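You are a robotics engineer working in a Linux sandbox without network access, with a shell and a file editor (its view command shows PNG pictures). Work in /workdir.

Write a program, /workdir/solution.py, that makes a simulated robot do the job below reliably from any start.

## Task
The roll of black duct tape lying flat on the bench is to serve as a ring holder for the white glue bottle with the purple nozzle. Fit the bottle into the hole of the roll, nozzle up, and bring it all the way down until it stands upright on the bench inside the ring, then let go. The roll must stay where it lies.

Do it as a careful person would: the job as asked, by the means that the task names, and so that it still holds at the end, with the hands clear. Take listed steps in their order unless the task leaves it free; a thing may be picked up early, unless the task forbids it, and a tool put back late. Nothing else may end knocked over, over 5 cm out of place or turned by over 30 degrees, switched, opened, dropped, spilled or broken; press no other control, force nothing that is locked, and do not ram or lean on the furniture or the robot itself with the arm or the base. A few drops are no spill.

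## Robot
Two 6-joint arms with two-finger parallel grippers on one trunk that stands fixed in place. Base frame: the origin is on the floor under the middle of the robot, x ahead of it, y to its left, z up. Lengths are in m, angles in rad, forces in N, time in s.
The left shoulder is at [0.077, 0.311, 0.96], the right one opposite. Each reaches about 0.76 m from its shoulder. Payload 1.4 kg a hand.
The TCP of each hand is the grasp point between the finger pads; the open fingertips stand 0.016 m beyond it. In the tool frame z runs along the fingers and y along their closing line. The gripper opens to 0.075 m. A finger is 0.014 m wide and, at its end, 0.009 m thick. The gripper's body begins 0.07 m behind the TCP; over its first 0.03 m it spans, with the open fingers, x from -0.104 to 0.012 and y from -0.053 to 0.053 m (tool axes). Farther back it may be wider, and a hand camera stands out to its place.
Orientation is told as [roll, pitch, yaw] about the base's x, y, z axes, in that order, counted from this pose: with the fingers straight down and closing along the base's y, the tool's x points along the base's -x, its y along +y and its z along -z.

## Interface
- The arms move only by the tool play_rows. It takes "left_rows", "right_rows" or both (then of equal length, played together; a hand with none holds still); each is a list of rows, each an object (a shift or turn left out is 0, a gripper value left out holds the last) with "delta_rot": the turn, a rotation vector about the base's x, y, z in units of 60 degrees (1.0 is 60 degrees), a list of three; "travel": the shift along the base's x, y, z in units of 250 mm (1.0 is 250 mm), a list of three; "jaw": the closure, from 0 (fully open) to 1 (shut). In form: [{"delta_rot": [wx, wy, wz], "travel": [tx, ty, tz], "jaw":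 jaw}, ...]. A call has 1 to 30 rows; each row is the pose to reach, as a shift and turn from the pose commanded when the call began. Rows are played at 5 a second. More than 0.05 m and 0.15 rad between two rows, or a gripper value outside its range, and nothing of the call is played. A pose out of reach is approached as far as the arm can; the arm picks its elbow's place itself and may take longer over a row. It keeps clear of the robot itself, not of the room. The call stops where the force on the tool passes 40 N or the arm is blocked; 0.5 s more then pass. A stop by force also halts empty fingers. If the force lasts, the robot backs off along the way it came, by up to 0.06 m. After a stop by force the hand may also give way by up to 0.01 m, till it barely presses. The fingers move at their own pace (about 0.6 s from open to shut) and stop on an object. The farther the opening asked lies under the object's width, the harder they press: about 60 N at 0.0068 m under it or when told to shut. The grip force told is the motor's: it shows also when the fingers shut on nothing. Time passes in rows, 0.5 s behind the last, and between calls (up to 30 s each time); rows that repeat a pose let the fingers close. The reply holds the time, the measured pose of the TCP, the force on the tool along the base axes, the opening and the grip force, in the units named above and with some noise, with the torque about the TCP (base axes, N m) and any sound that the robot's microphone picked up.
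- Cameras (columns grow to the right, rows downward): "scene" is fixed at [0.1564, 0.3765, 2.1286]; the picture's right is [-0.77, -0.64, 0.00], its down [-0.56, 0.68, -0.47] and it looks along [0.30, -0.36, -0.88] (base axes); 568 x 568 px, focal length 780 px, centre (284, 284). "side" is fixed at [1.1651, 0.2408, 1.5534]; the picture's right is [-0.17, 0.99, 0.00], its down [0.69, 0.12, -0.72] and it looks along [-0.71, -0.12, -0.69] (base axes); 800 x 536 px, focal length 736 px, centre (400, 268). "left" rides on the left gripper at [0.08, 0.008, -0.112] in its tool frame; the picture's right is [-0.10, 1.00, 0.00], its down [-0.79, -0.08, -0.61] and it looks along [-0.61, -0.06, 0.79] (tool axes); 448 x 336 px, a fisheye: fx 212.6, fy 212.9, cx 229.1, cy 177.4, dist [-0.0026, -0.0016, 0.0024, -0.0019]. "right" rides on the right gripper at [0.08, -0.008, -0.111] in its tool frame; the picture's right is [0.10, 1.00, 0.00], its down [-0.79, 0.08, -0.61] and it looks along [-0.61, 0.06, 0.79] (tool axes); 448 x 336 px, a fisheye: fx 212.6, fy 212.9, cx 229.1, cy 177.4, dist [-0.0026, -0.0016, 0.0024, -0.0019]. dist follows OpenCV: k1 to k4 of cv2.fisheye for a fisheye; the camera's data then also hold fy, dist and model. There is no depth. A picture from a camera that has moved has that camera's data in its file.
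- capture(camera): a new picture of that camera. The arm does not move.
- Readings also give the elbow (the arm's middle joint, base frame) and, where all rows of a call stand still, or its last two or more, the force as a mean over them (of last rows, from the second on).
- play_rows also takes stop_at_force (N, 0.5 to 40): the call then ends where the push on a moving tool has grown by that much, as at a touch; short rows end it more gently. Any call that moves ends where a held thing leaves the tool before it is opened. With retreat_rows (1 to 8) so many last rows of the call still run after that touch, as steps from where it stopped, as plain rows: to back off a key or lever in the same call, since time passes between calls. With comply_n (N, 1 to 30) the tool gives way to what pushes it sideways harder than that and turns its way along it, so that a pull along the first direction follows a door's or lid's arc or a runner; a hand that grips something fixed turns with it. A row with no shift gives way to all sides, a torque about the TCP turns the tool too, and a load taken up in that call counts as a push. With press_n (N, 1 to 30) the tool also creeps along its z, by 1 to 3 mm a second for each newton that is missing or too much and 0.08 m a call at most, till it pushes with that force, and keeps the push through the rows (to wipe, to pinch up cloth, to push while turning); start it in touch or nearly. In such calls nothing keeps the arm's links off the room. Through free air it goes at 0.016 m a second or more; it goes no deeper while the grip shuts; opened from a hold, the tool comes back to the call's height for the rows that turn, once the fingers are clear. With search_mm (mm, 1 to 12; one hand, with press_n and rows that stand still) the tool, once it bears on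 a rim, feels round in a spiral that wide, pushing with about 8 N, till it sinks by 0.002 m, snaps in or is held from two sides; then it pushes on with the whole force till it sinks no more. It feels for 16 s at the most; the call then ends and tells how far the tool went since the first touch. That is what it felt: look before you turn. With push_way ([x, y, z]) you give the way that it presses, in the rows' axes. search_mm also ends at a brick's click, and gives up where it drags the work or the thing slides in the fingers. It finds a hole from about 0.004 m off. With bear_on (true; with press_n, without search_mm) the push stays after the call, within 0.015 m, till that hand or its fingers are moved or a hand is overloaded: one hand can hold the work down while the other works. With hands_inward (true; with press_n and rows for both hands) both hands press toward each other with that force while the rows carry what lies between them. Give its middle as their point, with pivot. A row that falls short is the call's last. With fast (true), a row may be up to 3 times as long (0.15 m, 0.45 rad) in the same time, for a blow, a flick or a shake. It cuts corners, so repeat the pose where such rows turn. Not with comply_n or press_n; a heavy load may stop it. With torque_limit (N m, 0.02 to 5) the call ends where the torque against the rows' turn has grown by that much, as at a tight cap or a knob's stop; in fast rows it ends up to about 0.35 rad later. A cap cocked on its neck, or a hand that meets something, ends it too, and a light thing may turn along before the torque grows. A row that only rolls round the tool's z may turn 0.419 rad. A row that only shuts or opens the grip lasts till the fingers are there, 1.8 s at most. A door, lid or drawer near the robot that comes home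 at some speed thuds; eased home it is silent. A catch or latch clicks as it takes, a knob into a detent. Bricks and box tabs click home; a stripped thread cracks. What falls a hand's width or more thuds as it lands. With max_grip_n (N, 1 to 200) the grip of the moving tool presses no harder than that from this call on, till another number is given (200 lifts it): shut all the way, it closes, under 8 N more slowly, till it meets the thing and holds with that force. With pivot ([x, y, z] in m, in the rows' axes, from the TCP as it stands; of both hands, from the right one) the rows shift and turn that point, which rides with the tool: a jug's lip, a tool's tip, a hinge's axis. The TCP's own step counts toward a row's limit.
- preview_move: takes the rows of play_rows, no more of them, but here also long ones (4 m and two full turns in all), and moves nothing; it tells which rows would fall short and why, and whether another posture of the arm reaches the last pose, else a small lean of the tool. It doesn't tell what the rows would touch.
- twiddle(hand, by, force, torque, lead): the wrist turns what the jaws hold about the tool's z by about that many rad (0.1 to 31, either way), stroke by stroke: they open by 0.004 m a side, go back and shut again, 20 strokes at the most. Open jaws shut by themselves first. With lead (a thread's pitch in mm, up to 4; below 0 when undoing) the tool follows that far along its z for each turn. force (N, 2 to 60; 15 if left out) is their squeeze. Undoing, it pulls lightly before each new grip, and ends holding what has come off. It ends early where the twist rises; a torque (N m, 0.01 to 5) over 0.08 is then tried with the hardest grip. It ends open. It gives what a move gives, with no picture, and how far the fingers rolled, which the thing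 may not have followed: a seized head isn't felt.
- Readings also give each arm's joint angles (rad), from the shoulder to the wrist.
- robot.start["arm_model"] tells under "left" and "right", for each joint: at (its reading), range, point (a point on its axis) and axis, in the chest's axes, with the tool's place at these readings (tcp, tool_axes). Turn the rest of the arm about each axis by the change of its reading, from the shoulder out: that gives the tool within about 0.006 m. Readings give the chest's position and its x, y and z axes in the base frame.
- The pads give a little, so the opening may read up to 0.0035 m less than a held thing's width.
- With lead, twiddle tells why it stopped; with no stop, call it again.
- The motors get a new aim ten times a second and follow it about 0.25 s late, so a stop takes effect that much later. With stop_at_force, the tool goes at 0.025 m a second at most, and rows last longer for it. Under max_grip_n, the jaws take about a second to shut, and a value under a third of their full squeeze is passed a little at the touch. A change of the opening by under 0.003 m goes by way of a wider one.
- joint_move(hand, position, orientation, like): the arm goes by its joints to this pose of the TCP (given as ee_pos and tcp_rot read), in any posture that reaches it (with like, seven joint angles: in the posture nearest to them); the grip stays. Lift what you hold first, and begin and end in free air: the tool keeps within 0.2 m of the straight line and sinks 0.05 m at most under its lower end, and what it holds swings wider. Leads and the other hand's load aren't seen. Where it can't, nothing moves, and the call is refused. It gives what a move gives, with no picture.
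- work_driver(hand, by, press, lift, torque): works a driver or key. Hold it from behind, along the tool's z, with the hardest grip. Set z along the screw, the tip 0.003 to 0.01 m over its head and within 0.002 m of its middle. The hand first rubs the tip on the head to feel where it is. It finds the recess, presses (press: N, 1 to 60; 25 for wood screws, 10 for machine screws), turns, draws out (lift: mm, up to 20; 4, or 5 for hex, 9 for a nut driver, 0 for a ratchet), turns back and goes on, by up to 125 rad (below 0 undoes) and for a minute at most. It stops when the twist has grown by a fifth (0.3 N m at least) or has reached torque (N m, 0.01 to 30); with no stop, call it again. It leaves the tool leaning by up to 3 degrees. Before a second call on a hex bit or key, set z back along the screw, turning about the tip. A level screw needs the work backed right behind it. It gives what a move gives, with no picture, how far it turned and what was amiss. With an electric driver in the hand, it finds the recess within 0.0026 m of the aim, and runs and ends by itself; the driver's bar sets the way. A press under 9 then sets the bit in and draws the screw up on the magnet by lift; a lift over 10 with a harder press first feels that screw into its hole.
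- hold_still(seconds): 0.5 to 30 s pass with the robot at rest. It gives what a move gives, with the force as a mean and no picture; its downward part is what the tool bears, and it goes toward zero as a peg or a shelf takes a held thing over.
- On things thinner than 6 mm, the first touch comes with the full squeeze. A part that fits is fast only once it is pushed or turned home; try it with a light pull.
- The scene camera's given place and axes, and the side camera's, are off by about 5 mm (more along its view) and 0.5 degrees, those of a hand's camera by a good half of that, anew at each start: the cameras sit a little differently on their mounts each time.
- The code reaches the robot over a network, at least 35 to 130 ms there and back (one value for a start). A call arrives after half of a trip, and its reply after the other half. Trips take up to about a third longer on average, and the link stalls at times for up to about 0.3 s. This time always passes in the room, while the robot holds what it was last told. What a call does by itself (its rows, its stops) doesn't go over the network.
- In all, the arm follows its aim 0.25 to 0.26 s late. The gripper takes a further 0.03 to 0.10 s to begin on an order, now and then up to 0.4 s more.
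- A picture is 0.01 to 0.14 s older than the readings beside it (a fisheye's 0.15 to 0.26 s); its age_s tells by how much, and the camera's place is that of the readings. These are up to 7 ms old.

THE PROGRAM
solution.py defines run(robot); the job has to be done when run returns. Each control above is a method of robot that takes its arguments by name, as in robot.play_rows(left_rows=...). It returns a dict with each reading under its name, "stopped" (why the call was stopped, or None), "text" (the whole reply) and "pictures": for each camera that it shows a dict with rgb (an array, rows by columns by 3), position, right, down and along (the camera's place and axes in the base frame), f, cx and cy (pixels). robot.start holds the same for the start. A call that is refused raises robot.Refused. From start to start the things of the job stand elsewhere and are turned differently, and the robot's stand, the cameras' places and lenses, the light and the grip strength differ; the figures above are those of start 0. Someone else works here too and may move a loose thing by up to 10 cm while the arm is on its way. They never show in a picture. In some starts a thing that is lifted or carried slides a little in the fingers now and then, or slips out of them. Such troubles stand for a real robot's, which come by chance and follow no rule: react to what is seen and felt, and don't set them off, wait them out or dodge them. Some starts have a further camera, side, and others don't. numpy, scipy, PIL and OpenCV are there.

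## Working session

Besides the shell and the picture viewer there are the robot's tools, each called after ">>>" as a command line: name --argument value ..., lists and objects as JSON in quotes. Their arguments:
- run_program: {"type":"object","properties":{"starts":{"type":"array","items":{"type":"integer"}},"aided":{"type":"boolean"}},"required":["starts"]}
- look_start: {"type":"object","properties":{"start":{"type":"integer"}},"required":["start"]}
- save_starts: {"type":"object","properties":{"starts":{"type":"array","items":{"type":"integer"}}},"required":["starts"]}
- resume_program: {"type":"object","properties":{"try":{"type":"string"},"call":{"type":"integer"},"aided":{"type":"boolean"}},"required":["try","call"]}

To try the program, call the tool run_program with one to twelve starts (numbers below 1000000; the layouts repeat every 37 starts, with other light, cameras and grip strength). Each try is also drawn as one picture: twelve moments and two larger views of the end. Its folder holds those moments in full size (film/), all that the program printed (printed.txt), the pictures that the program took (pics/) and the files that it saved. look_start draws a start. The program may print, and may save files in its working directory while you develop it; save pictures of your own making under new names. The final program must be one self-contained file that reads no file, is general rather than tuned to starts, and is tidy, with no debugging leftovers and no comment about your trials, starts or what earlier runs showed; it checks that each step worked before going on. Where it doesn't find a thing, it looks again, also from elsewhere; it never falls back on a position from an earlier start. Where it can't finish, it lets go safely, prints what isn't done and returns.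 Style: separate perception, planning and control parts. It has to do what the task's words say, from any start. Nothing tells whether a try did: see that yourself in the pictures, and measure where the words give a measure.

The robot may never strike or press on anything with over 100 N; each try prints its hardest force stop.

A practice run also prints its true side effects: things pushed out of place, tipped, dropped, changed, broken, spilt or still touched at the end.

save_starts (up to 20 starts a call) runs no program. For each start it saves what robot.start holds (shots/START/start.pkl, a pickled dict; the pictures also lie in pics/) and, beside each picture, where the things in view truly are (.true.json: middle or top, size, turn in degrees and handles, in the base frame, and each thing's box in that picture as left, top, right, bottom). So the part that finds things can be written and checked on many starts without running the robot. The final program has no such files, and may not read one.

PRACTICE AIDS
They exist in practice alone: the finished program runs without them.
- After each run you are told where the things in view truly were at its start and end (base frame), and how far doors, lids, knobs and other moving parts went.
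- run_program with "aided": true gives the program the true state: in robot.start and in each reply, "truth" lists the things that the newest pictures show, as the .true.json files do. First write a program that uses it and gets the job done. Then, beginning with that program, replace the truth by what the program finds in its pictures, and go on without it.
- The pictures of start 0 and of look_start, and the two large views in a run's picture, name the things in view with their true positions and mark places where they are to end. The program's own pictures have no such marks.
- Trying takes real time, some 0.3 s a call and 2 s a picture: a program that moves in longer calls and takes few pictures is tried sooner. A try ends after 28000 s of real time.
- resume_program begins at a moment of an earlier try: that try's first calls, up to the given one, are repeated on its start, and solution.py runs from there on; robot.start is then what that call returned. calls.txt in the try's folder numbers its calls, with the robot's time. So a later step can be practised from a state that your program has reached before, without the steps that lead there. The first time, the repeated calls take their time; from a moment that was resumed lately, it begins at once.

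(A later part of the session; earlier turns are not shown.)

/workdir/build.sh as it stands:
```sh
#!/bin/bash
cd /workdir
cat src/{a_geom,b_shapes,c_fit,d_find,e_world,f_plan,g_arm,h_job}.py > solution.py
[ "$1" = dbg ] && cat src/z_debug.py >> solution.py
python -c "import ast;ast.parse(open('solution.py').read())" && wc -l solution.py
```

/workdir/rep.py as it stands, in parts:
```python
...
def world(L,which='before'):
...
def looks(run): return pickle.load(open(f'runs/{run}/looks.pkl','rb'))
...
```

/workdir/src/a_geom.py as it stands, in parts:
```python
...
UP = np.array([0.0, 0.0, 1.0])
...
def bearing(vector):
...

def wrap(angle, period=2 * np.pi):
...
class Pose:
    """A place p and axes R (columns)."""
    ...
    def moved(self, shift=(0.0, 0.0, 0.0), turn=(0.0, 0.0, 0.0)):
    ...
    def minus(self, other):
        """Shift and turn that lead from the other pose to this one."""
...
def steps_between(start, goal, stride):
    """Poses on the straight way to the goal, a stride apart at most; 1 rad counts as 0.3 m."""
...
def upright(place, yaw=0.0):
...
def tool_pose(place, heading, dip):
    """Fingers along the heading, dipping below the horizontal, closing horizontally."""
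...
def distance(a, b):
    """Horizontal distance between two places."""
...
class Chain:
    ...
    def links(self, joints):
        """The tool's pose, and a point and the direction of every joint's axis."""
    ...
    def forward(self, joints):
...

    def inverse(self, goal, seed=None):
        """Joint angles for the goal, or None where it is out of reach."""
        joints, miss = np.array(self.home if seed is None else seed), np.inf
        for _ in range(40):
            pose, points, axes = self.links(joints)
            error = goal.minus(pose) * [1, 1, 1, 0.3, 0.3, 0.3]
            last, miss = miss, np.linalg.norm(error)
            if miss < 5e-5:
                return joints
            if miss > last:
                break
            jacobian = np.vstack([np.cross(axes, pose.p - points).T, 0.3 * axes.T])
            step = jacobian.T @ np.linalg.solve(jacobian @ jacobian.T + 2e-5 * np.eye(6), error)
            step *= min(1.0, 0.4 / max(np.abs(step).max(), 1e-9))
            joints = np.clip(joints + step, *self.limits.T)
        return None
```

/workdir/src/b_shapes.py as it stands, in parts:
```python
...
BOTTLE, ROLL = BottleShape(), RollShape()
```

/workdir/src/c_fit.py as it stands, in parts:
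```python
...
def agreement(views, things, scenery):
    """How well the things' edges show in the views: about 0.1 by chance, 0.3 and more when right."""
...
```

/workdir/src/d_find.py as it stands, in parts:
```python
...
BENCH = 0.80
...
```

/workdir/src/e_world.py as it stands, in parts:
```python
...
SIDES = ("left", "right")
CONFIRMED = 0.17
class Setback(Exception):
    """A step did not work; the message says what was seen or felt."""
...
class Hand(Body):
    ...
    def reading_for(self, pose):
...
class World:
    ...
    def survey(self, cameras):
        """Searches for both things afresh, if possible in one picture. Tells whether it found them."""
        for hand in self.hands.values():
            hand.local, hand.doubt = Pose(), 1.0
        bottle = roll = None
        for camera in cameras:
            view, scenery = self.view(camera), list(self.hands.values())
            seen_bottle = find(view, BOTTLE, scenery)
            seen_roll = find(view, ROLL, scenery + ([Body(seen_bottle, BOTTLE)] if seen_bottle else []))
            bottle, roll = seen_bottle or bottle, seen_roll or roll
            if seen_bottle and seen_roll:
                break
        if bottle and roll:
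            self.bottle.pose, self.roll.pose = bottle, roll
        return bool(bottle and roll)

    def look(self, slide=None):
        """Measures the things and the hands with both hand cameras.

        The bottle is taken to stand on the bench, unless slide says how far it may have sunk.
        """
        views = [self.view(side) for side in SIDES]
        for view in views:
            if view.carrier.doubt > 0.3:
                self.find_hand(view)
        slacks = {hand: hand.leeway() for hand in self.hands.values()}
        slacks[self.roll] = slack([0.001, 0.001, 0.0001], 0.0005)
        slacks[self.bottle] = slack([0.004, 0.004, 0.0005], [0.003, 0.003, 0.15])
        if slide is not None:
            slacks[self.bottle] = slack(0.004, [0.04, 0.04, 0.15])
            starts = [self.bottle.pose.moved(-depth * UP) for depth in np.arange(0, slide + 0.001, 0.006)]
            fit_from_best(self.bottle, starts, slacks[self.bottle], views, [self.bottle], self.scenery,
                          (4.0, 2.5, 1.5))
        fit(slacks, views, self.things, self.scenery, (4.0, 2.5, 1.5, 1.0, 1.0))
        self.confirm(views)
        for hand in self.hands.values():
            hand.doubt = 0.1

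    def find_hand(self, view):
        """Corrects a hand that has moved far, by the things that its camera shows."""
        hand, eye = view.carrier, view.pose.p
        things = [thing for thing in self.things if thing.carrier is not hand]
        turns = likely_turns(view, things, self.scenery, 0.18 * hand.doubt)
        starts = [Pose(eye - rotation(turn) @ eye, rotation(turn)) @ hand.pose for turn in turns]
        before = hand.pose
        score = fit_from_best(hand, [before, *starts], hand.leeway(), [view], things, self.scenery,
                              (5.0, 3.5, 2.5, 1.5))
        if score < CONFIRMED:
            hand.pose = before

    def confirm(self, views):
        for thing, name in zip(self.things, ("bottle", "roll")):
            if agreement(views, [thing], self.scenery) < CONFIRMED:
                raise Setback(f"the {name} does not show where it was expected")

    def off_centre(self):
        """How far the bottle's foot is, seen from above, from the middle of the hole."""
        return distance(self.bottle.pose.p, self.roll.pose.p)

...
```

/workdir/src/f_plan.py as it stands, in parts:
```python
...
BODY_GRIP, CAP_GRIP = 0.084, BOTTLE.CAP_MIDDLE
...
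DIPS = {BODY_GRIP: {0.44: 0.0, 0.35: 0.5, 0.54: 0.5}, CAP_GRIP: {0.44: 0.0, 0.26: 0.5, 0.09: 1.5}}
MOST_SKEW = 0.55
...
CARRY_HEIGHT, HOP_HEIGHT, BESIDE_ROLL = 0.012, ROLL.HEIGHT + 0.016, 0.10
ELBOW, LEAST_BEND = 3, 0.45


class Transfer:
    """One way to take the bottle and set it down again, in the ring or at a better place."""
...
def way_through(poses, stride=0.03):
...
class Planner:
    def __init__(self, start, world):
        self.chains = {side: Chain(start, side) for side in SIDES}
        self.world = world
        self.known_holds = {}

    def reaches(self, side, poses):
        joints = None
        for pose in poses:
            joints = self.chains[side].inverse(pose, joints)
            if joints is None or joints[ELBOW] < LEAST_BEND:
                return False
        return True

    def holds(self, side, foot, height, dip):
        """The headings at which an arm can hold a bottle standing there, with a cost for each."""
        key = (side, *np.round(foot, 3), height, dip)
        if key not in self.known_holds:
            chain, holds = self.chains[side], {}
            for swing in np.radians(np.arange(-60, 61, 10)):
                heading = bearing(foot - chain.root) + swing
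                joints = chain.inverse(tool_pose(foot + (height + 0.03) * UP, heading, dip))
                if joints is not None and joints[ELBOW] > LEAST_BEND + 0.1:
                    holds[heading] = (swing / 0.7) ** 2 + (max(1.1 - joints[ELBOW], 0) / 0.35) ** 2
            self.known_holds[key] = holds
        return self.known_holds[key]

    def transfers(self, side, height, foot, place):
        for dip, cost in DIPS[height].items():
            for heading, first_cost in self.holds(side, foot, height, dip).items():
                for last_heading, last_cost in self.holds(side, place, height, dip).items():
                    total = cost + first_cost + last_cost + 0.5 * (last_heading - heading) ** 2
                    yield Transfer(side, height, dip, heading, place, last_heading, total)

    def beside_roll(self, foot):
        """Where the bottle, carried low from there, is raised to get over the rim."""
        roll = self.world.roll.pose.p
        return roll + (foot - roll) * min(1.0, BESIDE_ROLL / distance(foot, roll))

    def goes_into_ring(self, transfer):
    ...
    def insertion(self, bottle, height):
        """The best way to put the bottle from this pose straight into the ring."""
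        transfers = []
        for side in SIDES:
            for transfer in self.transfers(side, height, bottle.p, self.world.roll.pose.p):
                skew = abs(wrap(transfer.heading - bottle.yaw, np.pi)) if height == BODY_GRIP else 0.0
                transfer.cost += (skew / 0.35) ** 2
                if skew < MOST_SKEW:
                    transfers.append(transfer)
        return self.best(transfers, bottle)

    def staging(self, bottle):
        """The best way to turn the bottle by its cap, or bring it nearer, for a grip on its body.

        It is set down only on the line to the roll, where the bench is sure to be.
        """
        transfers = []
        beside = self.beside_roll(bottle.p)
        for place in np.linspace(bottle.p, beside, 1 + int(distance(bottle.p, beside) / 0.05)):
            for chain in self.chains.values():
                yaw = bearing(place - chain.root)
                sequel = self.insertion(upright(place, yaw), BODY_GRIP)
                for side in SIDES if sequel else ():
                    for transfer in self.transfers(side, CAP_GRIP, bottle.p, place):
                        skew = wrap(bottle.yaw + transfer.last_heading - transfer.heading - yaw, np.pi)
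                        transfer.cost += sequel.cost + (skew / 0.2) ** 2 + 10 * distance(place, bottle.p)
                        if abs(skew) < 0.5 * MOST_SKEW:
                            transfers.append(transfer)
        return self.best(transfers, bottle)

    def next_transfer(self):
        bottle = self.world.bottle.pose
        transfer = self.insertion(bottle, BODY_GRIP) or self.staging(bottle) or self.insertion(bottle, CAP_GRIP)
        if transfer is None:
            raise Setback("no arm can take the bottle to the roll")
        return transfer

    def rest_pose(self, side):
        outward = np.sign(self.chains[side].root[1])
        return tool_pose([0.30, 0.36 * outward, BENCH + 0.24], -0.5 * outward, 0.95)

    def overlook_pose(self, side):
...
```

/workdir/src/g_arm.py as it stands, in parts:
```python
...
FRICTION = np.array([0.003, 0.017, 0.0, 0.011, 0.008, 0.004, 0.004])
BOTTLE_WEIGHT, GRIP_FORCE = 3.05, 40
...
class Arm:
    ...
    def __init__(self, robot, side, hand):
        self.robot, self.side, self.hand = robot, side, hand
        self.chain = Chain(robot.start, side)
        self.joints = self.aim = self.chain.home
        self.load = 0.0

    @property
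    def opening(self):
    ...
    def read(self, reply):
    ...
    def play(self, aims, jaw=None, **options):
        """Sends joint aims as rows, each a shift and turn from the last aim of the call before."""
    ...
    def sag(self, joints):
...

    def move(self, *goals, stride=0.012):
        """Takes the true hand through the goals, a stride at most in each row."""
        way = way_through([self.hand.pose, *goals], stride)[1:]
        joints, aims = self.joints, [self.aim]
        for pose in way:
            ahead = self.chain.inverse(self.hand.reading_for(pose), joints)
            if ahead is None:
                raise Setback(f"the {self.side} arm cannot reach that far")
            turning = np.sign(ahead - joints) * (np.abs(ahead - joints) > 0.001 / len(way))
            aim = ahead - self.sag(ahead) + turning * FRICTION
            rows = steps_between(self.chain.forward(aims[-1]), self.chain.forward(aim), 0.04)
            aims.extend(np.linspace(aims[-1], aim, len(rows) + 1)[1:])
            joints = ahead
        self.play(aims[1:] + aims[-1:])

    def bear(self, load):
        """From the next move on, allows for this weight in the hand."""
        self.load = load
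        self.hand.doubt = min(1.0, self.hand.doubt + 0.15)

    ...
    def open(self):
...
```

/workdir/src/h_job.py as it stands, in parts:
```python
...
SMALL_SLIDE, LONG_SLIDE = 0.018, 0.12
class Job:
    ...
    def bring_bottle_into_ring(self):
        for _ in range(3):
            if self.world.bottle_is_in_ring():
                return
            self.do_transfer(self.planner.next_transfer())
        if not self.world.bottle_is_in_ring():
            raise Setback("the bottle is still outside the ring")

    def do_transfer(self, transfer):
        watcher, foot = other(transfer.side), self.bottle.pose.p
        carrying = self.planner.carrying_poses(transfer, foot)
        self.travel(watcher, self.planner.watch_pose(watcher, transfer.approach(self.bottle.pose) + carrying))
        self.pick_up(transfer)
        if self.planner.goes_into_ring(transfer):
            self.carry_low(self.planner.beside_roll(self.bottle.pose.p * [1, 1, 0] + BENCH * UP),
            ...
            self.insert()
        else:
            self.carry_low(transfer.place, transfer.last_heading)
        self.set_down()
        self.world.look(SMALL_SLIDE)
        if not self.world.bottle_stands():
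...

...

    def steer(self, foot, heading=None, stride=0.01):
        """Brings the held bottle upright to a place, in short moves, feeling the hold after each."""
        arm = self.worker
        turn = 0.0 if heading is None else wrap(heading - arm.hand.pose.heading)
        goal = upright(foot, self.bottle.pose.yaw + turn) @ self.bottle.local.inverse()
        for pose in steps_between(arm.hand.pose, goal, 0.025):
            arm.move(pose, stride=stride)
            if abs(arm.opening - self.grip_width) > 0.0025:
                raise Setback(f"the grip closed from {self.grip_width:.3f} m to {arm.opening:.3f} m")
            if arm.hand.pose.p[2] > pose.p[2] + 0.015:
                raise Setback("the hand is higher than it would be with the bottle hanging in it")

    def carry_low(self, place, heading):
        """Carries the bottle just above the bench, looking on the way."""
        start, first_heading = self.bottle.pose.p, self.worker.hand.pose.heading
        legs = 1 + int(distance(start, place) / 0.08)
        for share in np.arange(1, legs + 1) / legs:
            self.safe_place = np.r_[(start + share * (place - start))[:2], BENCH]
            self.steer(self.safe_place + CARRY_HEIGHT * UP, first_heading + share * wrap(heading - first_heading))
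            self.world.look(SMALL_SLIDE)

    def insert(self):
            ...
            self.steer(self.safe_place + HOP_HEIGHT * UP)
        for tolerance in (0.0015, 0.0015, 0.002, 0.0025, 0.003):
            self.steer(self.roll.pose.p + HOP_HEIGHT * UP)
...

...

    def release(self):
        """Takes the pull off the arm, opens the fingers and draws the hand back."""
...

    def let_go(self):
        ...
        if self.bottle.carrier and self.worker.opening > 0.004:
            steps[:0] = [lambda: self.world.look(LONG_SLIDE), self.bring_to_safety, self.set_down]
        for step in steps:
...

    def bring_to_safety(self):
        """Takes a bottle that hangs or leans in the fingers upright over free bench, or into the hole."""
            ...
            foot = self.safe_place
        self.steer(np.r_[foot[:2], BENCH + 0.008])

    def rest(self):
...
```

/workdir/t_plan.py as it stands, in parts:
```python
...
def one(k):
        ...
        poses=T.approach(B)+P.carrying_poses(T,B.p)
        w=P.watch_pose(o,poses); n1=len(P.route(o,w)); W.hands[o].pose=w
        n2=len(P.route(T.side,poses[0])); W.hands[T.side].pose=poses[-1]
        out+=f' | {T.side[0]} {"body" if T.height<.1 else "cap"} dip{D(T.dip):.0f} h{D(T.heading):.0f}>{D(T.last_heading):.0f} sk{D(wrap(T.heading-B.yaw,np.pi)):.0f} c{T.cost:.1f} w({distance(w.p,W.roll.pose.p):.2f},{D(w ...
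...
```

View /workdir/v/a.png

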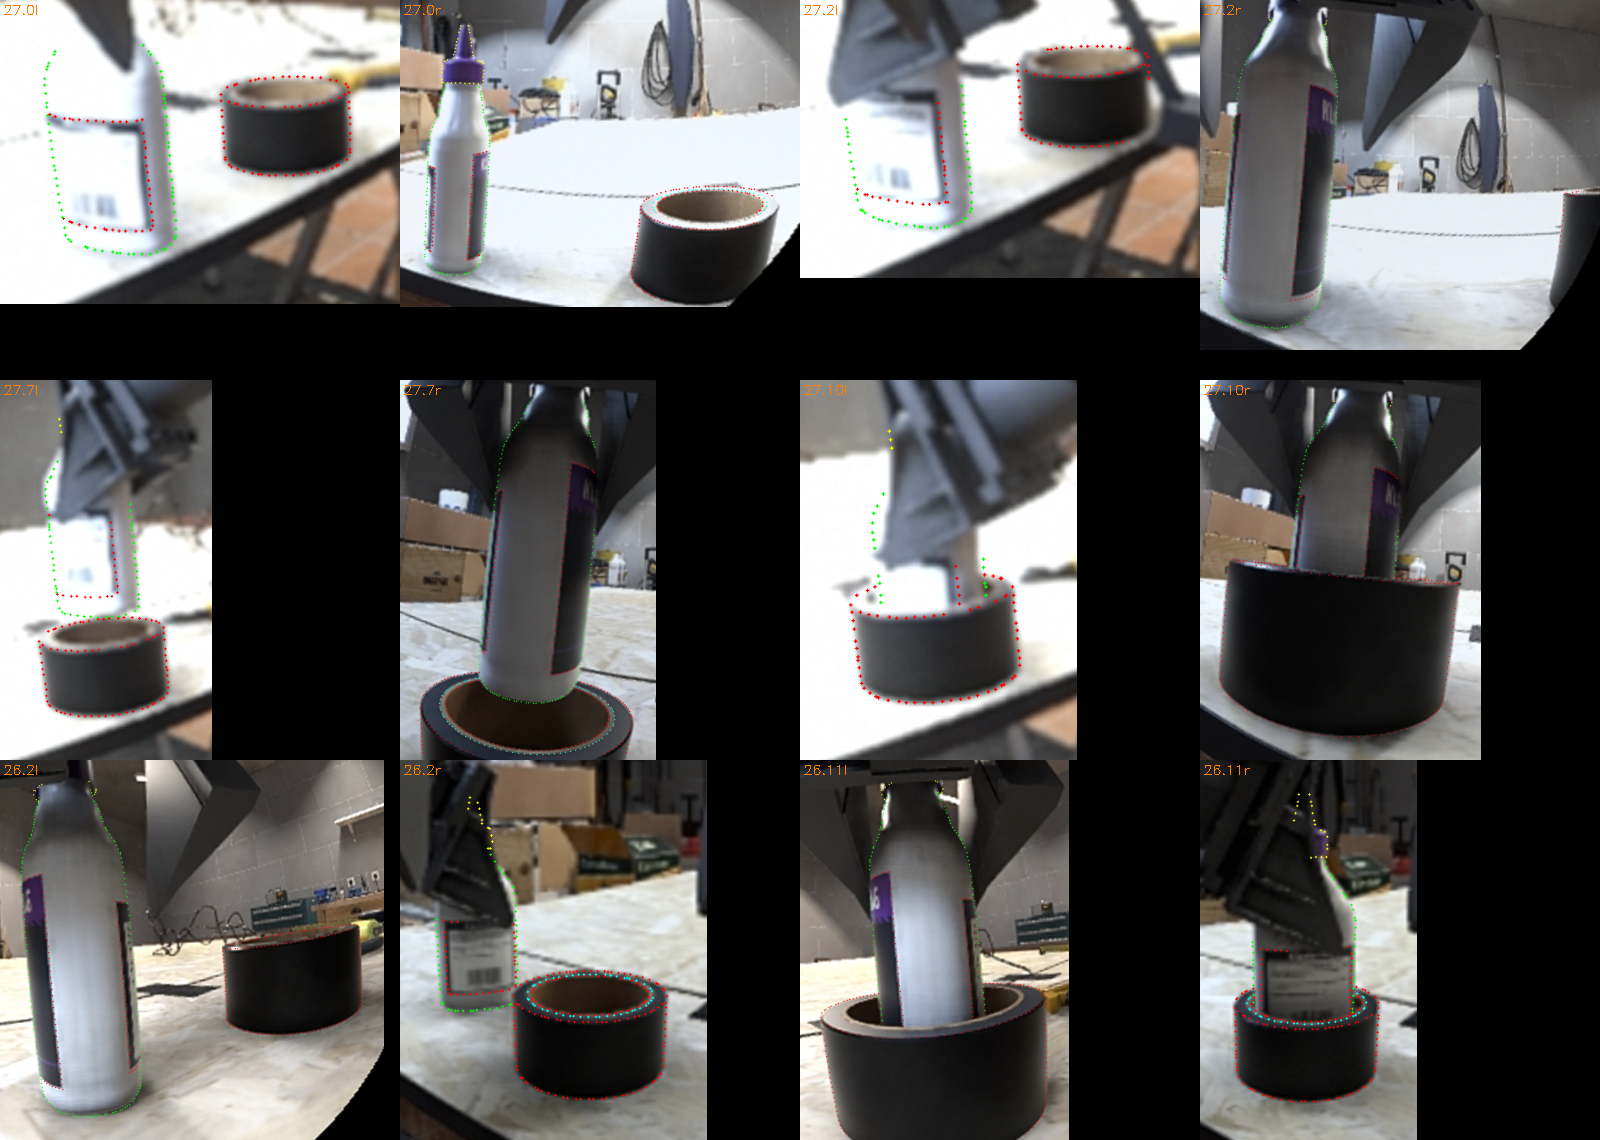

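```bash
cd /workdir && python - <<'E'
import re
def sub(f,a,b,cnt=1):
    s=open(f).read(); assert a in s,(f,a); open(f,'w').write(s.replace(a,b))
def between(f,a,b,new):
    s=open(f).read(); i=s.index(a); j=s.index(b,i) if b else len(s); open(f,'w').write(s[:i]+new+s[j:])
sub('src/a_geom.py','''    def inverse(self, goal, seed=None):''','''    def spare_reach(self, joints):
        """How much farther from the shoulder the wrist could go."""
        shoulder, elbow, wrist = self.links(joints)[1][[1, 3, 4]]
        return np.linalg.norm(elbow - shoulder) + np.linalg.norm(wrist - elbow) - np.linalg.norm(wrist - shoulder)

    def inverse(self, goal, seed=None):''')
f='src/f_plan.py'
sub(f,'ELBOW, LEAST_BEND = 3, 0.45\n','STAGING_COST, CAP_INSERTION_COST, FAILURE_COST = 3.0, 8.0, 1.5\n')
between(f,'        self.known_holds = {}','    def beside_roll','''        self.known_holds = {}
        self.failures = []

    def reaches(self, side, poses):
        chain, joints = self.chains[side], None
        for pose in poses:
            joints = chain.inverse(self.world.hands[side].reading_for(pose), joints)
            if joints is None or chain.spare_reach(joints) < 0.003:
                return False
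        return True

    def holds(self, side, foot, height, dip):
        """The headings at which an arm can hold a bottle standing there, with a cost for each."""
        key = (side, *np.round(foot, 3), height, dip)
        if key not in self.known_holds:
            chain, holds = self.chains[side], {}
            for swing in np.radians(np.arange(-60, 61, 10)):
                heading = bearing(foot - chain.root) + swing
                joints = chain.inverse(tool_pose(foot + height * UP, heading, dip))
                if joints is not None:
                    stretch = max(0.05 - chain.spare_reach(joints), 0) / 0.025
                    holds[heading] = (swing / 0.7) ** 2 + stretch ** 3
            self.known_holds[key] = holds
        return self.known_holds[key]

    def transfers(self, side, height, foot, place):
        failures = sum((failed.side, failed.height) == (side, height) for failed in self.failures)
        for dip, cost in DIPS[height].items():
            for heading, first_cost in self.holds(side, foot, height, dip).items():
                for last_heading, last_cost in self.holds(side, place, height, dip).items():
                    total = cost + first_cost + last_cost + 0.5 * (last_heading - heading) ** 2
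                    yield Transfer(side, height, dip, heading, place, last_heading, total + FAILURE_COST * failures)

''')
sub(f,'''                skew = abs(wrap(transfer.heading - bottle.yaw, np.pi)) if height == BODY_GRIP else 0.0
                transfer.cost += (skew / 0.35) ** 2
                if skew < MOST_SKEW:
''','''                skew = abs(wrap(transfer.heading - bottle.yaw, np.pi))
                transfer.cost += (skew / 0.35) ** 2 if height == BODY_GRIP else CAP_INSERTION_COST
                if height == CAP_GRIP or skew < MOST_SKEW:
''')
sub(f,'''                        transfer.cost += sequel.cost + (skew / 0.2) ** 2 + 10 * distance(place, bottle.p)
''','''                        transfer.cost += STAGING_COST + sequel.cost + (skew / 0.2) ** 2
                        transfer.cost += 5 * distance(place, bottle.p)
''')
between(f,'    def next_transfer','    def rest_pose','''    def next_transfer(self):
        bottle = self.world.bottle.pose
        direct = self.insertion(bottle, BODY_GRIP)
        if direct and direct.cost < STAGING_COST:
            return direct
        options = [option for option in (direct, self.staging(bottle), self.insertion(bottle, CAP_GRIP)) if option]
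        if not options:
            raise Setback("no arm can take the bottle to the roll")
        return min(options, key=lambda option: option.cost)

''')
f='src/g_arm.py'
sub(f,'''        self.load = 0.0

    @property''','''        self.turning = np.zeros(len(self.joints))
        self.load = 0.0

    @property''')
between(f,'    def move(self','    def bear(','''    def joints_for(self, pose, near):
        joints = self.chain.inverse(self.hand.reading_for(pose), near)
        if joints is None:
            raise Setback(f"the {self.side} arm cannot reach that far")
        return joints

    def move(self, *goals, stride=0.012):
        """Takes the true hand through the goals, a stride at most in each row."""
        way = way_through([self.hand.pose, *goals], stride)[1:]
        joints, aims = self.joints, [self.aim]
        for pose in way:
            ahead = self.joints_for(pose, joints)
            self.turning = np.sign(ahead - joints) * (np.abs(ahead - joints) > 0.001 / len(way))
            aim = ahead - self.sag(ahead) + self.turning * FRICTION
            rows = steps_between(self.chain.forward(aims[-1]), self.chain.forward(aim), 0.04)
            aims.extend(np.linspace(aims[-1], aim, len(rows) + 1)[1:])
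            joints = ahead
        self.play(aims[1:] + aims[-1:])

    def settle(self, goal):
        """Works off the last millimetres to a goal in free air, from the present aim."""
        for _ in range(3):
            miss = self.joints_for(goal, self.joints) - self.joints
            error = goal.minus(self.hand.pose)
            if np.hypot(*error[:2]) < 0.0007 or np.linalg.norm(error[:3]) > 0.008:
                return
            turning = np.where(np.abs(miss) > 0.0006, np.sign(miss), self.turning)
            aim = self.aim + miss + 0.7 * (turning - self.turning) * FRICTION
            self.turning = turning
            self.play([aim] * 2)

''')
f='src/h_job.py'
sub(f,'''            self.do_transfer(self.planner.next_transfer())
''','''            transfer = self.planner.next_transfer()
            try:
                self.do_transfer(transfer)
            except Setback:
                self.planner.failures.append(transfer)
                raise
''')
between(f,'    def steer(','    def carry_low','''    def steer(self, foot, heading=None, stride=0.01):
        """Brings the held bottle upright to a place, in short moves, feeling the hold after each."""
        arm = self.worker
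        turn = 0.0 if heading is None else wrap(heading - arm.hand.pose.heading)
        goal = upright(foot, self.bottle.pose.yaw + turn) @ self.bottle.local.inverse()
        for pose in steps_between(arm.hand.pose, goal, 0.025):
            arm.move(pose, stride=stride)
            if abs(arm.opening - self.grip_width) > 0.0025:
                raise Setback(f"the grip closed from {self.grip_width:.3f} m to {arm.opening:.3f} m")
            if arm.hand.pose.p[2] > pose.p[2] + 0.015:
                raise Setback("the hand is higher than it would be with the bottle hanging in it")
        return goal

    def centre(self, height):
        """Holds the bottle over the middle of the hole with its foot this high, and looks."""
        self.worker.settle(self.steer(self.roll.pose.p + height * UP, stride=0.008))
        self.world.look(SMALL_SLIDE)

''')
between(f,'        for tolerance in (','    def release','''        for tolerance in (0.0015, 0.002, 0.0025, 0.003):
            self.centre(HOP_HEIGHT)
            if self.world.off_centre() < tolerance:
                break
        else:
            raise Setback("the bottle does not come to hang over the middle of the hole")
        for height in (ROLL.HEIGHT - 0.010, CARRY_HEIGHT):
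            self.centre(height)
            if self.bottle.pose.p[2] > BENCH + max(height + 0.008, ROLL.HEIGHT - 0.003):
                raise Setback("the bottle has not gone into the hole")

    def set_down(self, place):
        """Lets the bench take the bottle's weight; the soft arm sinks on as long as it does not."""
        arm = self.worker
        self.steer(np.r_[place[:2], BENCH + 0.004], stride=0.006)
        for _ in range(4):
            hanging = arm.hand.pose
            arm.bear(0.0)
            arm.move(hanging.moved(-0.005 * UP), stride=0.002)
            sunk = hanging.p[2] - arm.hand.pose.p[2]
            if sunk < 0.014:
                return
            arm.bear(BOTTLE_WEIGHT)
            arm.move(hanging.moved((0.004 - sunk) * UP))
        raise Setback("the bottle finds nothing to stand on")

''')
sub(f,'''        self.set_down()
        self.world.look(SMALL_SLIDE)''','''        self.set_down(self.roll.pose.p if self.planner.goes_into_ring(transfer) else transfer.place)
        self.world.look(SMALL_SLIDE)''')
sub(f,"self.bring_to_safety, self.set_down]","self.put_down_safely]")
sub(f,"def bring_to_safety","def put_down_safely")
sub(f,"        self.steer(np.r_[foot[:2], BENCH + 0.008])\n","        self.set_down(foot)\n")
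s=open('src/z_debug.py').read().replace('bring_to_safety','put_down_safely'); open('src/z_debug.py','w').write(s)
f='src/e_world.py'
sub(f,'''        for hand in self.hands.values():
            hand.local, hand.doubt = Pose(), 1.0
''','''        for hand in self.hands.values():
            hand.doubt = 1.0
''')
sub(f,'''        views = [self.view(side) for side in SIDES]
        for view in views:
''','''        views = [self.view(side) for side in SIDES]
        before = [(body, body.local) for body in self.scenery]
        self.measure(views, slide)
        try:
            self.confirm(views)
        except Setback:
            for body, local in before:
                body.local = local
            raise
        for hand in self.hands.values():
            hand.doubt = 0.1

    def measure(self, views, slide):
        for view in views:
''')
sub(f,'''        self.confirm(views)
        for hand in self.hands.values():
            hand.doubt = 0.1

    def find_hand''','''
    def find_hand''')
sub(f,'''                raise Setback(f"the {name} does not show where it was expected")
''','''                raise Setback(f"the {name} does not show where it was expected")
        for view, side in zip(views, SIDES):
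            if agreement([view], self.things, self.scenery) < CONFIRMED:
                raise Setback(f"the {side} camera does not show the things where they were expected")
''')
E
export OMP_NUM_THREADS=1 OPENBLAS_NUM_THREADS=1; python t_plan.py | sed 's/ w([^)]*)//g'; ./build.sh dbg
```

```text
 0 | l cap dip25 h0>-50 sk-83 c5.4 r11 d0.00 SETBACK the left hand has no free way 4s
 1 | r cap dip15 h17>19 sk10 c9.3 r11 r1 3s
 2 | r body dip20 h64>38 sk-18 c1.7 r12 r1 1s
 3 | l body dip20 h-70>-30 sk11 c3.2 r11 r1 3s
 4 | r body dip20 h56>32 sk-14 c2.0 r12 r1 2s
 5 | l body dip25 h-24>-40 sk-7 c0.2 r11 r1 2s
 6 | l body dip20 h-43>-35 sk27 c3.6 r11 r1 3s
 7 | l body dip25 h14>-24 sk-10 c1.1 r11 r1 1s
 8 | l body dip25 h-64>-42 sk16 c2.3 r11 r1 1s
 9 | l cap dip15 h-48>-6 sk-24 c6.6 r11 d0.22 SETBACK the left hand has no free way 21s
10 | l body dip25 h14>-22 sk-10 c0.7 r11 r1 1s
11 | l body dip25 h9>-19 sk-3 c0.4 r11 r1 1s
12 | r body dip25 h57>25 sk-3 c0.8 r11 r1 1s
13 | l cap dip5 h8>-28 sk-50 c7.8 r11 d0.21 SETBACK the left hand has no free way 4s
14 | r body dip20 h-25>5 sk30 c5.1 r11 r1 2s
15 | l body dip25 h-57>-32 sk8 c1.4 r11 r1 1s
16 | l body dip25 h2>-23 sk-10 c0.7 r11 r1 1s
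17 | l cap dip25 h6>-43 sk-81 c5.5 r11 d0.11 | l cap dip15 h-13>-63 sk-51 c6.4 r11 d0.00 SETBACK the left hand has no free way 14s
18 | l body dip25 h-6>-29 sk1 c0.1 r11 r1 1s
19 | l body dip25 h-52>-36 sk4 c0.6 r11 r1 1s
20 | l body dip25 h-50>-35 sk13 c1.0 r11 r1 1s
21 | r body dip20 h28>21 sk4 c1.4 r11 r1 1s
22 | l body dip25 h-60>-35 sk31 c4.0 r11 r1 3s
23 | l body dip20 h-24>-34 sk5 c1.2 r11 r1 1s
24 | l cap dip25 h-24>-13 sk-46 c3.8 r11 d0.10 | l cap dip5 h-23>-37 sk-56 c10.5 r11 r1 19s
25 | l body dip20 h-12>-31 sk3 c1.1 r11 r1 1s
26 | l body dip25 h-24>-36 sk1 c0.0 r11 r1 1s
27 | r body dip25 h29>24 sk5 c0.1 r11 r1 1s
1336 solution.py
```

```bash
cd /workdir && sed -i 's/W.hands\[o\].pose=w/W.hands[o].carrier.pose=w/; s/W.hands\[T.side\].pose=poses\[-1\]/W.hands[T.side].carrier.pose=poses[-1]/' t_plan.py; export OMP_NUM_THREADS=1 OPENBLAS_NUM_THREADS=1; python t_plan.py | sed 's/ w([^)]*)//g' | grep cap
```

```text
 0 | l cap dip25 h0>-50 sk-83 c5.4 r11 d0.00 | r body dip20 h32>20 sk-1 c1.2 r11 r1 3s
 1 | r cap dip15 h17>19 sk10 c9.3 r11 r1 2s
 9 | l cap dip15 h-48>-6 sk-24 c6.6 r11 d0.22 | r body dip25 h25>17 sk7 c0.2 r11 r1 6s
13 | l cap dip5 h8>-28 sk-50 c7.8 r11 d0.21 | r body dip20 h21>13 sk-1 c0.6 r11 r1 4s
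17 | l cap dip25 h6>-43 sk-81 c5.5 r11 d0.11 | r body dip20 h29>23 sk-8 c0.7 r11 r1 3s
24 | l cap dip25 h-24>-13 sk-46 c3.8 r11 d0.10 | r body dip25 h31>14 sk-3 c0.1 r11 r1 6s
```

>>> run_program --starts '[0,3,4,6,9,13,14,17,21,22]' --aided true

```text
start 0: the program ran to its end; ended at 372 s after 197 calls; force stops 0; side effects: none; picture: runs/009_start0/film.png
truly, at the start (base frame, m): glue bottle middle [0.666, 0.082, 0.887], turned 83.0 degrees; strand board bench top middle [1.067, -0.45, 0.791], turned -90.0 degrees; duct tape roll middle [0.706, -0.068, 0.825], turned -52.0 degrees
truly, at the end (base frame, m): glue bottle middle [0.727, 0.033, 0.887], turned 32.0 degrees; strand board bench top middle [1.067, -0.45, 0.791], turned -90.0 degrees; duct tape roll middle [0.706, -0.068, 0.825], turned -52.0 degrees; oil dish middle [0.205, -0.625, 0.82], turned -90.0 degrees; pencil middle [0.425, -0.655, 0.804], turned -98.0 degrees; paint brush middle [0.36, -0.68, 0.808], turned 94.0 degrees; pliers handle middle [0.654, -0.32, 0.809], turned to 0.0 degrees (shut 0.0, open 28.0); seam roller middle [0.62, -0.501, 0.812], turned -122.0 degrees
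truly, parts that move: pliers handle turns from 0 (shut) to 28 (open) degrees: 0 at the start, 0 to 0 on the way, 0 at the end; roller wheel turns from 0 (shut) to 360 (open) degrees: -0.2 at the start, -0.2 to -0.2 on the way, -0.2 at the end; tape release button slides from 0 (shut) to 3 (open) mm: -0 at the start, -0 to -0 on the way, -0 at the end
left h0.141 dip15 10>-44
Setback: the left arm was stopped: stopped in row 6 (left hand): the held thing left the tool; the commanded pose is now the measured one
left h0.141 dip15 10>-44
right h0.084 dip20 27>19
Setback: the right arm was stopped: stopped in row 5 (right hand): the arm was blocked; the commanded pose is now the measured one
right h0.084 dip20 27>19
Setback: the hand is higher than it would be with the bottle hanging in it
While letting go: the hand is higher than it would be with the bottle hanging in it
right h0.084 dip20 26>19
Setback: the hand is higher than it would be with the bottle hanging in it
While letting go: the hand is higher than it would be with the bottle hanging in it
right h0.141 dip5 26>19
Setback: the right arm was stopped: stopped in row 6 (right hand): the held thing left the tool; the commanded pose is now the measured one
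right h0.141 dip5 26>19
Setback: the right arm was stopped: stopped in row 6 (right hand): the arm was blocked; the commanded pose is now the measured one
right h0.141 dip5 26>19
Setback: the right arm was stopped: stopped in row 6 (right hand): the held thing left the tool; the commanded pose is now the measured one
right h0.141 dip5 26>19
Setback: the right arm was stopped: stopped in row 6 (right hand): the arm was blocked; the commanded pose is now the measured one
Not done: the bottle does not stand inside the roll.

start 3: the program ran to its end; ended at 91 s after 72 calls; force stops 0; side effects: none; picture: runs/009_start3/film.png
truly, at the start (base frame, m): glue bottle middle [0.631, 0.09, 0.887], turned 99.0 degrees; strand board bench top middle [1.117, -0.4, 0.791], turned -90.0 degrees; duct tape roll middle [0.679, -0.06, 0.825], turned -52.0 degrees
truly, at the end (base frame, m): glue bottle middle [0.678, -0.06, 0.887], turned 138.0 degrees; strand board bench top middle [1.117, -0.4, 0.791], turned -90.0 degrees; duct tape roll middle [0.679, -0.06, 0.825], turned -52.0 degrees; oil dish middle [0.255, -0.575, 0.82], turned -90.0 degrees; paint brush middle [0.41, -0.63, 0.808], turned 94.0 degrees; pencil middle [0.475, -0.605, 0.804], turned -98.0 degrees; seam roller middle [0.669, -0.451, 0.812], turned -122.0 degrees
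truly, parts that move: pliers handle turns from 0 (shut) to 28 (open) degrees: 0 at the start, 0 to 0 on the way, 0 at the end; roller wheel turns from 0 (shut) to 360 (open) degrees: -0.2 at the start, -0.2 to -0.2 on the way, -0.2 at the end; tape release button slides from 0 (shut) to 3 (open) mm: -0 at the start, -0 to -0 on the way, -0 at the end
left h0.084 dip20 -70>-30
Done: the bottle stands upright on the bench inside the roll.

start 4: the program ran to its end; ended at 141 s after 95 calls; force stops 0; side effects: none; picture: runs/009_start4/film.png
truly, at the start (base frame, m): glue bottle middle [0.56, 0.21, 0.887], turned -110.0 degrees; strand board bench top middle [1.017, -0.4, 0.791], turned -90.0 degrees; duct tape roll middle [0.594, -0.08, 0.825], turned -52.0 degrees; pliers handle middle [0.604, -0.27, 0.809], turned to 0.0 degrees (shut 0.0, open 28.0)
truly, at the end (base frame, m): glue bottle middle [0.593, -0.081, 0.887], turned 169.0 degrees; strand board bench top middle [1.017, -0.4, 0.791], turned -90.0 degrees; duct tape roll middle [0.594, -0.08, 0.825], turned -52.0 degrees; oil dish middle [0.155, -0.575, 0.82], turned -90.0 degrees; pencil middle [0.375, -0.605, 0.804], turned -98.0 degrees; paint brush middle [0.31, -0.63, 0.808], turned 94.0 degrees; seam roller middle [0.569, -0.451, 0.812], turned -122.0 degrees; roller wheel middle [0.608, -0.389, 0.816], turned to -0.2 degrees (shut 0.0, open 360.0); pliers handle middle [0.604, -0.27, 0.809], turned to 0.0 degrees (shut 0.0, open 28.0); eraser middle [0.425, -0.68, 0.806], turned -65.0 degrees; pliers middle [0.63, -0.273, 0.808], turned -121.0 degrees; tape measure middle [0.623, -0.559, 0.817], turned -21.0 degrees; tape release button middle [0.646, -0.532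, 0.817], slid to -0.0 (shut 0.0, open 0.003)
truly, parts that move: pliers handle turns from 0 (shut) to 28 (open) degrees: 0 at the start, 0 to 0 on the way, 0 at the end; roller wheel turns from 0 (shut) to 360 (open) degrees: -0.2 at the start, -0.2 to -0.2 on the way, -0.2 at the end; tape release button slides from 0 (shut) to 3 (open) mm: -0 at the start, -0 to -0 on the way, -0 at the end
right h0.084 dip20 56>33
Setback: the grip closed from 0.043 m to 0.029 m
left h0.084 dip25 41>-25
Done: the bottle stands upright on the bench inside the roll.

start 6: the program ran to its end; ended at 276 s after 194 calls; force stops 0; side effects: none; picture: runs/009_start6/film.png
truly, at the start (base frame, m): glue bottle middle [0.71, 0.019, 0.887], turned 110.0 degrees; strand board bench top middle [1.067, -0.4, 0.791], turned -90.0 degrees; duct tape roll middle [0.641, -0.101, 0.825], turned -52.0 degrees; pliers handle middle [0.654, -0.27, 0.809], turned to 0.0 degrees (shut 0.0, open 28.0); pliers middle [0.68, -0.273, 0.808], turned -121.0 degrees
truly, at the end (base frame, m): glue bottle middle [0.631, -0.11, 0.887], turned -174.0 degrees; strand board bench top middle [1.067, -0.4, 0.791], turned -90.0 degrees; duct tape roll middle [0.632, -0.108, 0.825], turned -51.0 degrees; oil dish middle [0.205, -0.575, 0.82], turned -90.0 degrees; paint brush middle [0.36, -0.63, 0.808], turned 94.0 degrees; pencil middle [0.425, -0.605, 0.804], turned -98.0 degrees; beeswax block middle [0.275, -0.69, 0.811], turned -78.0 degrees; seam roller middle [0.619, -0.451, 0.812], turned -122.0 degrees; roller wheel middle [0.658, -0.389, 0.816], turned to -0.2 degrees (shut 0.0, open 360.0); pliers handle middle [0.654, -0.27, 0.809], turned to 0.0 degrees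 (shut 0.0, open 28.0); eraser middle [0.475, -0.68, 0.806], turned -65.0 degrees
truly, parts that move: pliers handle turns from 0 (shut) to 28 (open) degrees: 0 at the start, 0 to 0 on the way, 0 at the end; roller wheel turns from 0 (shut) to 360 (open) degrees: -0.2 at the start, -0.2 to -0.2 on the way, -0.2 at the end; tape release button slides from 0 (shut) to 3 (open) mm: -0 at the start, -0 to -0 on the way, -0 at the end
left h0.084 dip20 -43>-34
Setback: the grip closed from 0.050 m to 0.035 m
left h0.084 dip20 -37>-34
Setback: the left arm was stopped: stopped in row 3 (left hand): the arm was blocked; the commanded pose is now the measured one
While letting go: the hand is higher than it would be with the bottle hanging in it
right h0.141 dip15 13>33
right h0.084 dip20 -8>9
Setback: the grip closed from 0.048 m to 0.043 m
right h0.084 dip25 12>18
Done: the bottle stands upright on the bench inside the roll.

start 9: the program ran to its end; ended at 404 s after 272 calls; force stops 0; side effects: none; picture: runs/009_start9/film.png
truly, at the start (base frame, m): glue bottle middle [0.686, 0.209, 0.887], turned 156.0 degrees; strand board bench top middle [1.067, -0.4, 0.791], turned -90.0 degrees; duct tape roll middle [0.683, -0.109, 0.825], turned -52.0 degrees
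truly, at the end (base frame, m): glue bottle middle [0.679, -0.12, 0.887], turned -178.0 degrees; strand board bench top middle [1.067, -0.4, 0.791], turned -90.0 degrees; duct tape roll middle [0.679, -0.112, 0.825], turned -51.0 degrees; oil dish middle [0.205, -0.575, 0.82], turned -90.0 degrees; paint brush middle [0.36, -0.63, 0.808], turned 94.0 degrees; pencil middle [0.425, -0.605, 0.804], turned -98.0 degrees; beeswax block middle [0.275, -0.69, 0.811], turned -78.0 degrees; seam roller middle [0.619, -0.451, 0.812], turned -122.0 degrees; eraser middle [0.475, -0.68, 0.806], turned -65.0 degrees; roller wheel middle [0.658, -0.389, 0.816], turned to -0.2 degrees (shut 0.0, open 360.0); pliers handle middle [0.654, -0.27, 0.809], turned to 0.0 degrees (shut 0.0, open 28.0)
truly, parts that move: pliers handle turns from 0 (shut) to 28 (open) degrees: 0 at the start, 0 to 0 on the way, 0 at the end; roller wheel turns from 0 (shut) to 360 (open) degrees: -0.2 at the start, -0.2 to -0.2 on the way, -0.2 at the end; measuring tape slides from 0 (shut) to 50 (open) mm: 50 at the start, 44 to 50 on the way, 50 at the end; tape release button slides from 0 (shut) to 3 (open) mm: -0 at the start, -0 to -0 on the way, -0 at the end
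left h0.141 dip15 -48>-6
Setback: the grip closed from 0.029 m to 0.008 m
left h0.141 dip15 -48>-6
Setback: the left arm was stopped: stopped in row 4 (left hand): the held thing left the tool; the commanded pose is now the measured one
left h0.141 dip15 -43>-16
Setback: the left arm was stopped: stopped in row 6 (left hand): the held thing left the tool; the commanded pose is now the measured one
left h0.141 dip15 -43>-16
right h0.084 dip20 15>17
Setback: the bottle has not gone into the hole
right h0.084 dip25 14>17
Setback: the bottle does not come to hang over the middle of the hole
While letting go: the hand is higher than it would be with the bottle hanging in it
right h0.084 dip25 14>17
Done: the bottle stands upright on the bench inside the roll.

start 13: the program ran to its end; ended at 355 s after 204 calls; force stops 1, the hardest at 40 N; side effects: glue is still touched; picture: runs/009_start13/film.png
truly, at the start (base frame, m): glue bottle middle [0.75, 0.158, 0.887], turned -122.0 degrees; strand board bench top middle [1.117, -0.45, 0.791], turned -90.0 degrees; duct tape roll middle [0.703, -0.151, 0.825], turned -52.0 degrees
truly, at the end (base frame, m): glue bottle middle [0.297, -0.37, 1.116], turned -160.0 degrees; strand board bench top middle [1.117, -0.45, 0.791], turned -90.0 degrees; duct tape roll middle [0.703, -0.151, 0.825], turned -52.0 degrees; oil dish middle [0.255, -0.625, 0.82], turned -90.0 degrees
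truly, parts that move: pliers handle turns from 0 (shut) to 28 (open) degrees: 0 at the start, 0 to 0 on the way, 0 at the end; roller wheel turns from 0 (shut) to 360 (open) degrees: -0.2 at the start, -0.2 to -0.2 on the way, -0.2 at the end; tape release button slides from 0 (shut) to 3 (open) mm: -0 at the start, -0 to -0 on the way, -0 at the end
left h0.141 dip5 9>-28
right h0.084 dip20 21>13
Setback: the grip closed from 0.041 m to 0.035 m
right h0.084 dip20 21>13
Setback: the right arm was stopped: stopped in row 3 (right hand): the arm was blocked; the commanded pose is now the measured one
While letting go: the hand is higher than it would be with the bottle hanging in it
right h0.084 dip20 11>13
Setback: the grip closed from 0.041 m to 0.014 m
right h0.084 dip20 21>13
Setback: the hand is higher than it would be with the bottle hanging in it
While letting go: the hand is higher than it would be with the bottle hanging in it
right h0.141 dip5 21>13
Setback: the fingers closed to 0.014 m, which does not fit the grip
right h0.141 dip5 21>13
Setback: the fingers closed to 0.013 m, which does not fit the grip
right h0.141 dip5 21>13
Setback: the fingers closed to 0.013 m, which does not fit the grip
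right h0.084 dip20 21>13
Setback: the hand is higher than it would be with the bottle hanging in it
While letting go: the hand is higher than it would be with the bottle hanging in it
While letting go: the right arm was stopped: stopped in row 2 (right hand): the force on the tool passed its limit at 40 N (the readings are from after the stop); the commanded pose is now the measured one
Not done: the bottle does not stand inside the roll.

start 14: the program ran to its end; ended at 84 s after 67 calls; force stops 0; side effects: none; picture: runs/009_start14/film.png
truly, at the start (base frame, m): glue bottle middle [0.639, -0.025, 0.887], turned -55.0 degrees; strand board bench top middle [1.067, -0.45, 0.791], turned -90.0 degrees; duct tape roll middle [0.638, -0.149, 0.825], turned -52.0 degrees; pliers handle middle [0.654, -0.32, 0.809], turned to 0.0 degrees (shut 0.0, open 28.0); pliers middle [0.68, -0.323, 0.808], turned -121.0 degrees; roller wheel middle [0.658, -0.439, 0.816], turned to -0.2 degrees (shut 0.0, open 360.0)
truly, at the end (base frame, m): glue bottle middle [0.638, -0.146, 0.887], turned -24.0 degrees; strand board bench top middle [1.067, -0.45, 0.791], turned -90.0 degrees; duct tape roll middle [0.638, -0.149, 0.825], turned -52.0 degrees; oil dish middle [0.205, -0.625, 0.82], turned -90.0 degrees; paint brush middle [0.36, -0.68, 0.808], turned 94.0 degrees; pencil middle [0.425, -0.655, 0.804], turned -98.0 degrees; seam roller middle [0.619, -0.501, 0.812], turned -122.0 degrees; pliers handle middle [0.654, -0.32, 0.809], turned to 0.0 degrees (shut 0.0, open 28.0); roller wheel middle [0.658, -0.439, 0.816], turned to -0.2 degrees (shut 0.0, open 360.0)
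truly, parts that move: pliers handle turns from 0 (shut) to 28 (open) degrees: 0 at the start, 0 to 0 on the way, 0 at the end; roller wheel turns from 0 (shut) to 360 (open) degrees: -0.2 at the start, -0.2 to -0.2 on the way, -0.2 at the end; tape release button slides from 0 (shut) to 3 (open) mm: -0 at the start, -0 to -0 on the way, -0 at the end
right h0.084 dip20 -25>4
Done: the bottle stands upright on the bench inside the roll.

start 17: the program ran to its end; ended at 195 s after 132 calls; force stops 0; side effects: none; picture: runs/009_start17/film.png
truly, at the start (base frame, m): glue bottle middle [0.704, 0.145, 0.887], turned 87.0 degrees; strand board bench top middle [1.067, -0.4, 0.791], turned -90.0 degrees; duct tape roll middle [0.642, -0.052, 0.825], turned -52.0 degrees
truly, at the end (base frame, m): glue bottle middle [0.643, -0.056, 0.887], turned 23.0 degrees; strand board bench top middle [1.067, -0.4, 0.791], turned -90.0 degrees; duct tape roll middle [0.642, -0.052, 0.825], turned -52.0 degrees; oil dish middle [0.205, -0.575, 0.82], turned -90.0 degrees; paint brush middle [0.36, -0.63, 0.808], turned 94.0 degrees; pencil middle [0.425, -0.605, 0.804], turned -98.0 degrees; beeswax block middle [0.275, -0.69, 0.811], turned -78.0 degrees; seam roller middle [0.619, -0.451, 0.812], turned -122.0 degrees; roller wheel middle [0.658, -0.389, 0.816], turned to -0.2 degrees (shut 0.0, open 360.0); eraser middle [0.475, -0.68, 0.806], turned -65.0 degrees; pliers handle middle [0.654, -0.27, 0.809], turned to 0.0 degrees (shut 0.0, open 28.0); pliers middle [0.68, -0.273, 0.808], turned -121.0 degrees
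truly, parts that move: pliers handle turns from 0 (shut) to 28 (open) degrees: 0 at the start, 0 to 0 on the way, 0 at the end; roller wheel turns from 0 (shut) to 360 (open) degrees: -0.2 at the start, -0.2 to -0.2 on the way, -0.2 at the end; tape release button slides from 0 (shut) to 3 (open) mm: -0 at the start, -0 to -0 on the way, -0 at the end
left h0.141 dip25 6>-43
Setback: the grip closed from 0.029 m to 0.009 m
left h0.141 dip25 4>-43
right h0.084 dip20 29>23
Setback: the grip closed from 0.041 m to 0.029 m
right h0.084 dip20 29>23
Done: the bottle stands upright on the bench inside the roll.

start 21: the program ran to its end; ended at 93 s after 68 calls; force stops 0; side effects: none; picture: runs/009_start21/film.png
truly, at the start (base frame, m): glue bottle middle [0.623, 0.141, 0.887], turned -156.0 degrees; strand board bench top middle [1.067, -0.4, 0.791], turned -90.0 degrees; duct tape roll middle [0.683, -0.059, 0.825], turned -52.0 degrees
truly, at the end (base frame, m): glue bottle middle [0.673, -0.053, 0.887], turned 158.0 degrees; strand board bench top middle [1.067, -0.4, 0.791], turned -90.0 degrees; duct tape roll middle [0.671, -0.052, 0.825], turned -52.0 degrees; oil dish middle [0.205, -0.575, 0.82], turned -90.0 degrees; paint brush middle [0.36, -0.63, 0.808], turned 94.0 degrees; pencil middle [0.425, -0.605, 0.804], turned -98.0 degrees; seam roller middle [0.62, -0.451, 0.812], turned -122.0 degrees; eraser middle [0.475, -0.68, 0.806], turned -65.0 degrees; roller wheel middle [0.659, -0.388, 0.816], turned to -0.2 degrees (shut 0.0, open 360.0); pliers handle middle [0.654, -0.27, 0.809], turned to 0.0 degrees (shut 0.0, open 28.0)
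truly, parts that move: pliers handle turns from 0 (shut) to 28 (open) degrees: 0 at the start, 0 to 0 on the way, 0 at the end; roller wheel turns from 0 (shut) to 360 (open) degrees: -0.2 at the start, -0.2 to -0.2 on the way, -0.2 at the end; tape release button slides from 0 (shut) to 3 (open) mm: -0 at the start, -0 to -0 on the way, -0 at the end
left h0.084 dip20 15>-29
Setback: the bottle does not come to hang over the middle of the hole
While letting go: the hand is higher than it would be with the bottle hanging in it
Done: the bottle stands upright on the bench inside the roll.

start 22: the program ran to its end; ended at 132 s after 89 calls; force stops 0; side effects: none; picture: runs/009_start22/film.png
truly, at the start (base frame, m): glue bottle middle [0.65, 0.193, 0.887], turned -91.0 degrees; strand board bench top middle [1.067, -0.4, 0.791], turned -90.0 degrees; duct tape roll middle [0.615, -0.088, 0.825], turned -52.0 degrees
truly, at the end (base frame, m): glue bottle middle [0.614, -0.09, 0.887], turned -47.0 degrees; strand board bench top middle [1.067, -0.4, 0.791], turned -90.0 degrees; duct tape roll middle [0.615, -0.088, 0.825], turned -52.0 degrees; oil dish middle [0.205, -0.575, 0.82], turned -90.0 degrees; paint brush middle [0.36, -0.63, 0.808], turned 94.0 degrees; pencil middle [0.425, -0.605, 0.804], turned -98.0 degrees; seam roller middle [0.619, -0.451, 0.812], turned -122.0 degrees; beeswax block middle [0.275, -0.69, 0.811], turned -78.0 degrees; roller wheel middle [0.658, -0.389, 0.816], turned to -0.2 degrees (shut 0.0, open 360.0); pliers handle middle [0.654, -0.27, 0.809], turned to 0.0 degrees (shut 0.0, open 28.0); eraser middle [0.475, -0.68, 0.806], turned -65.0 degrees; pliers middle [0.68, -0.273,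 0.808], turned -121.0 degrees
truly, parts that move: pliers handle turns from 0 (shut) to 28 (open) degrees: 0 at the start, 0 to 0 on the way, 0 at the end; roller wheel turns from 0 (shut) to 360 (open) degrees: -0.2 at the start, -0.2 to -0.2 on the way, -0.2 at the end; tape release button slides from 0 (shut) to 3 (open) mm: -0 at the start, -0 to -0 on the way, -0 at the end
left h0.084 dip25 -60>-35
Setback: the grip closed from 0.051 m to 0.034 m
left h0.084 dip25 -60>-35
Done: the bottle stands upright on the bench inside the roll.
```

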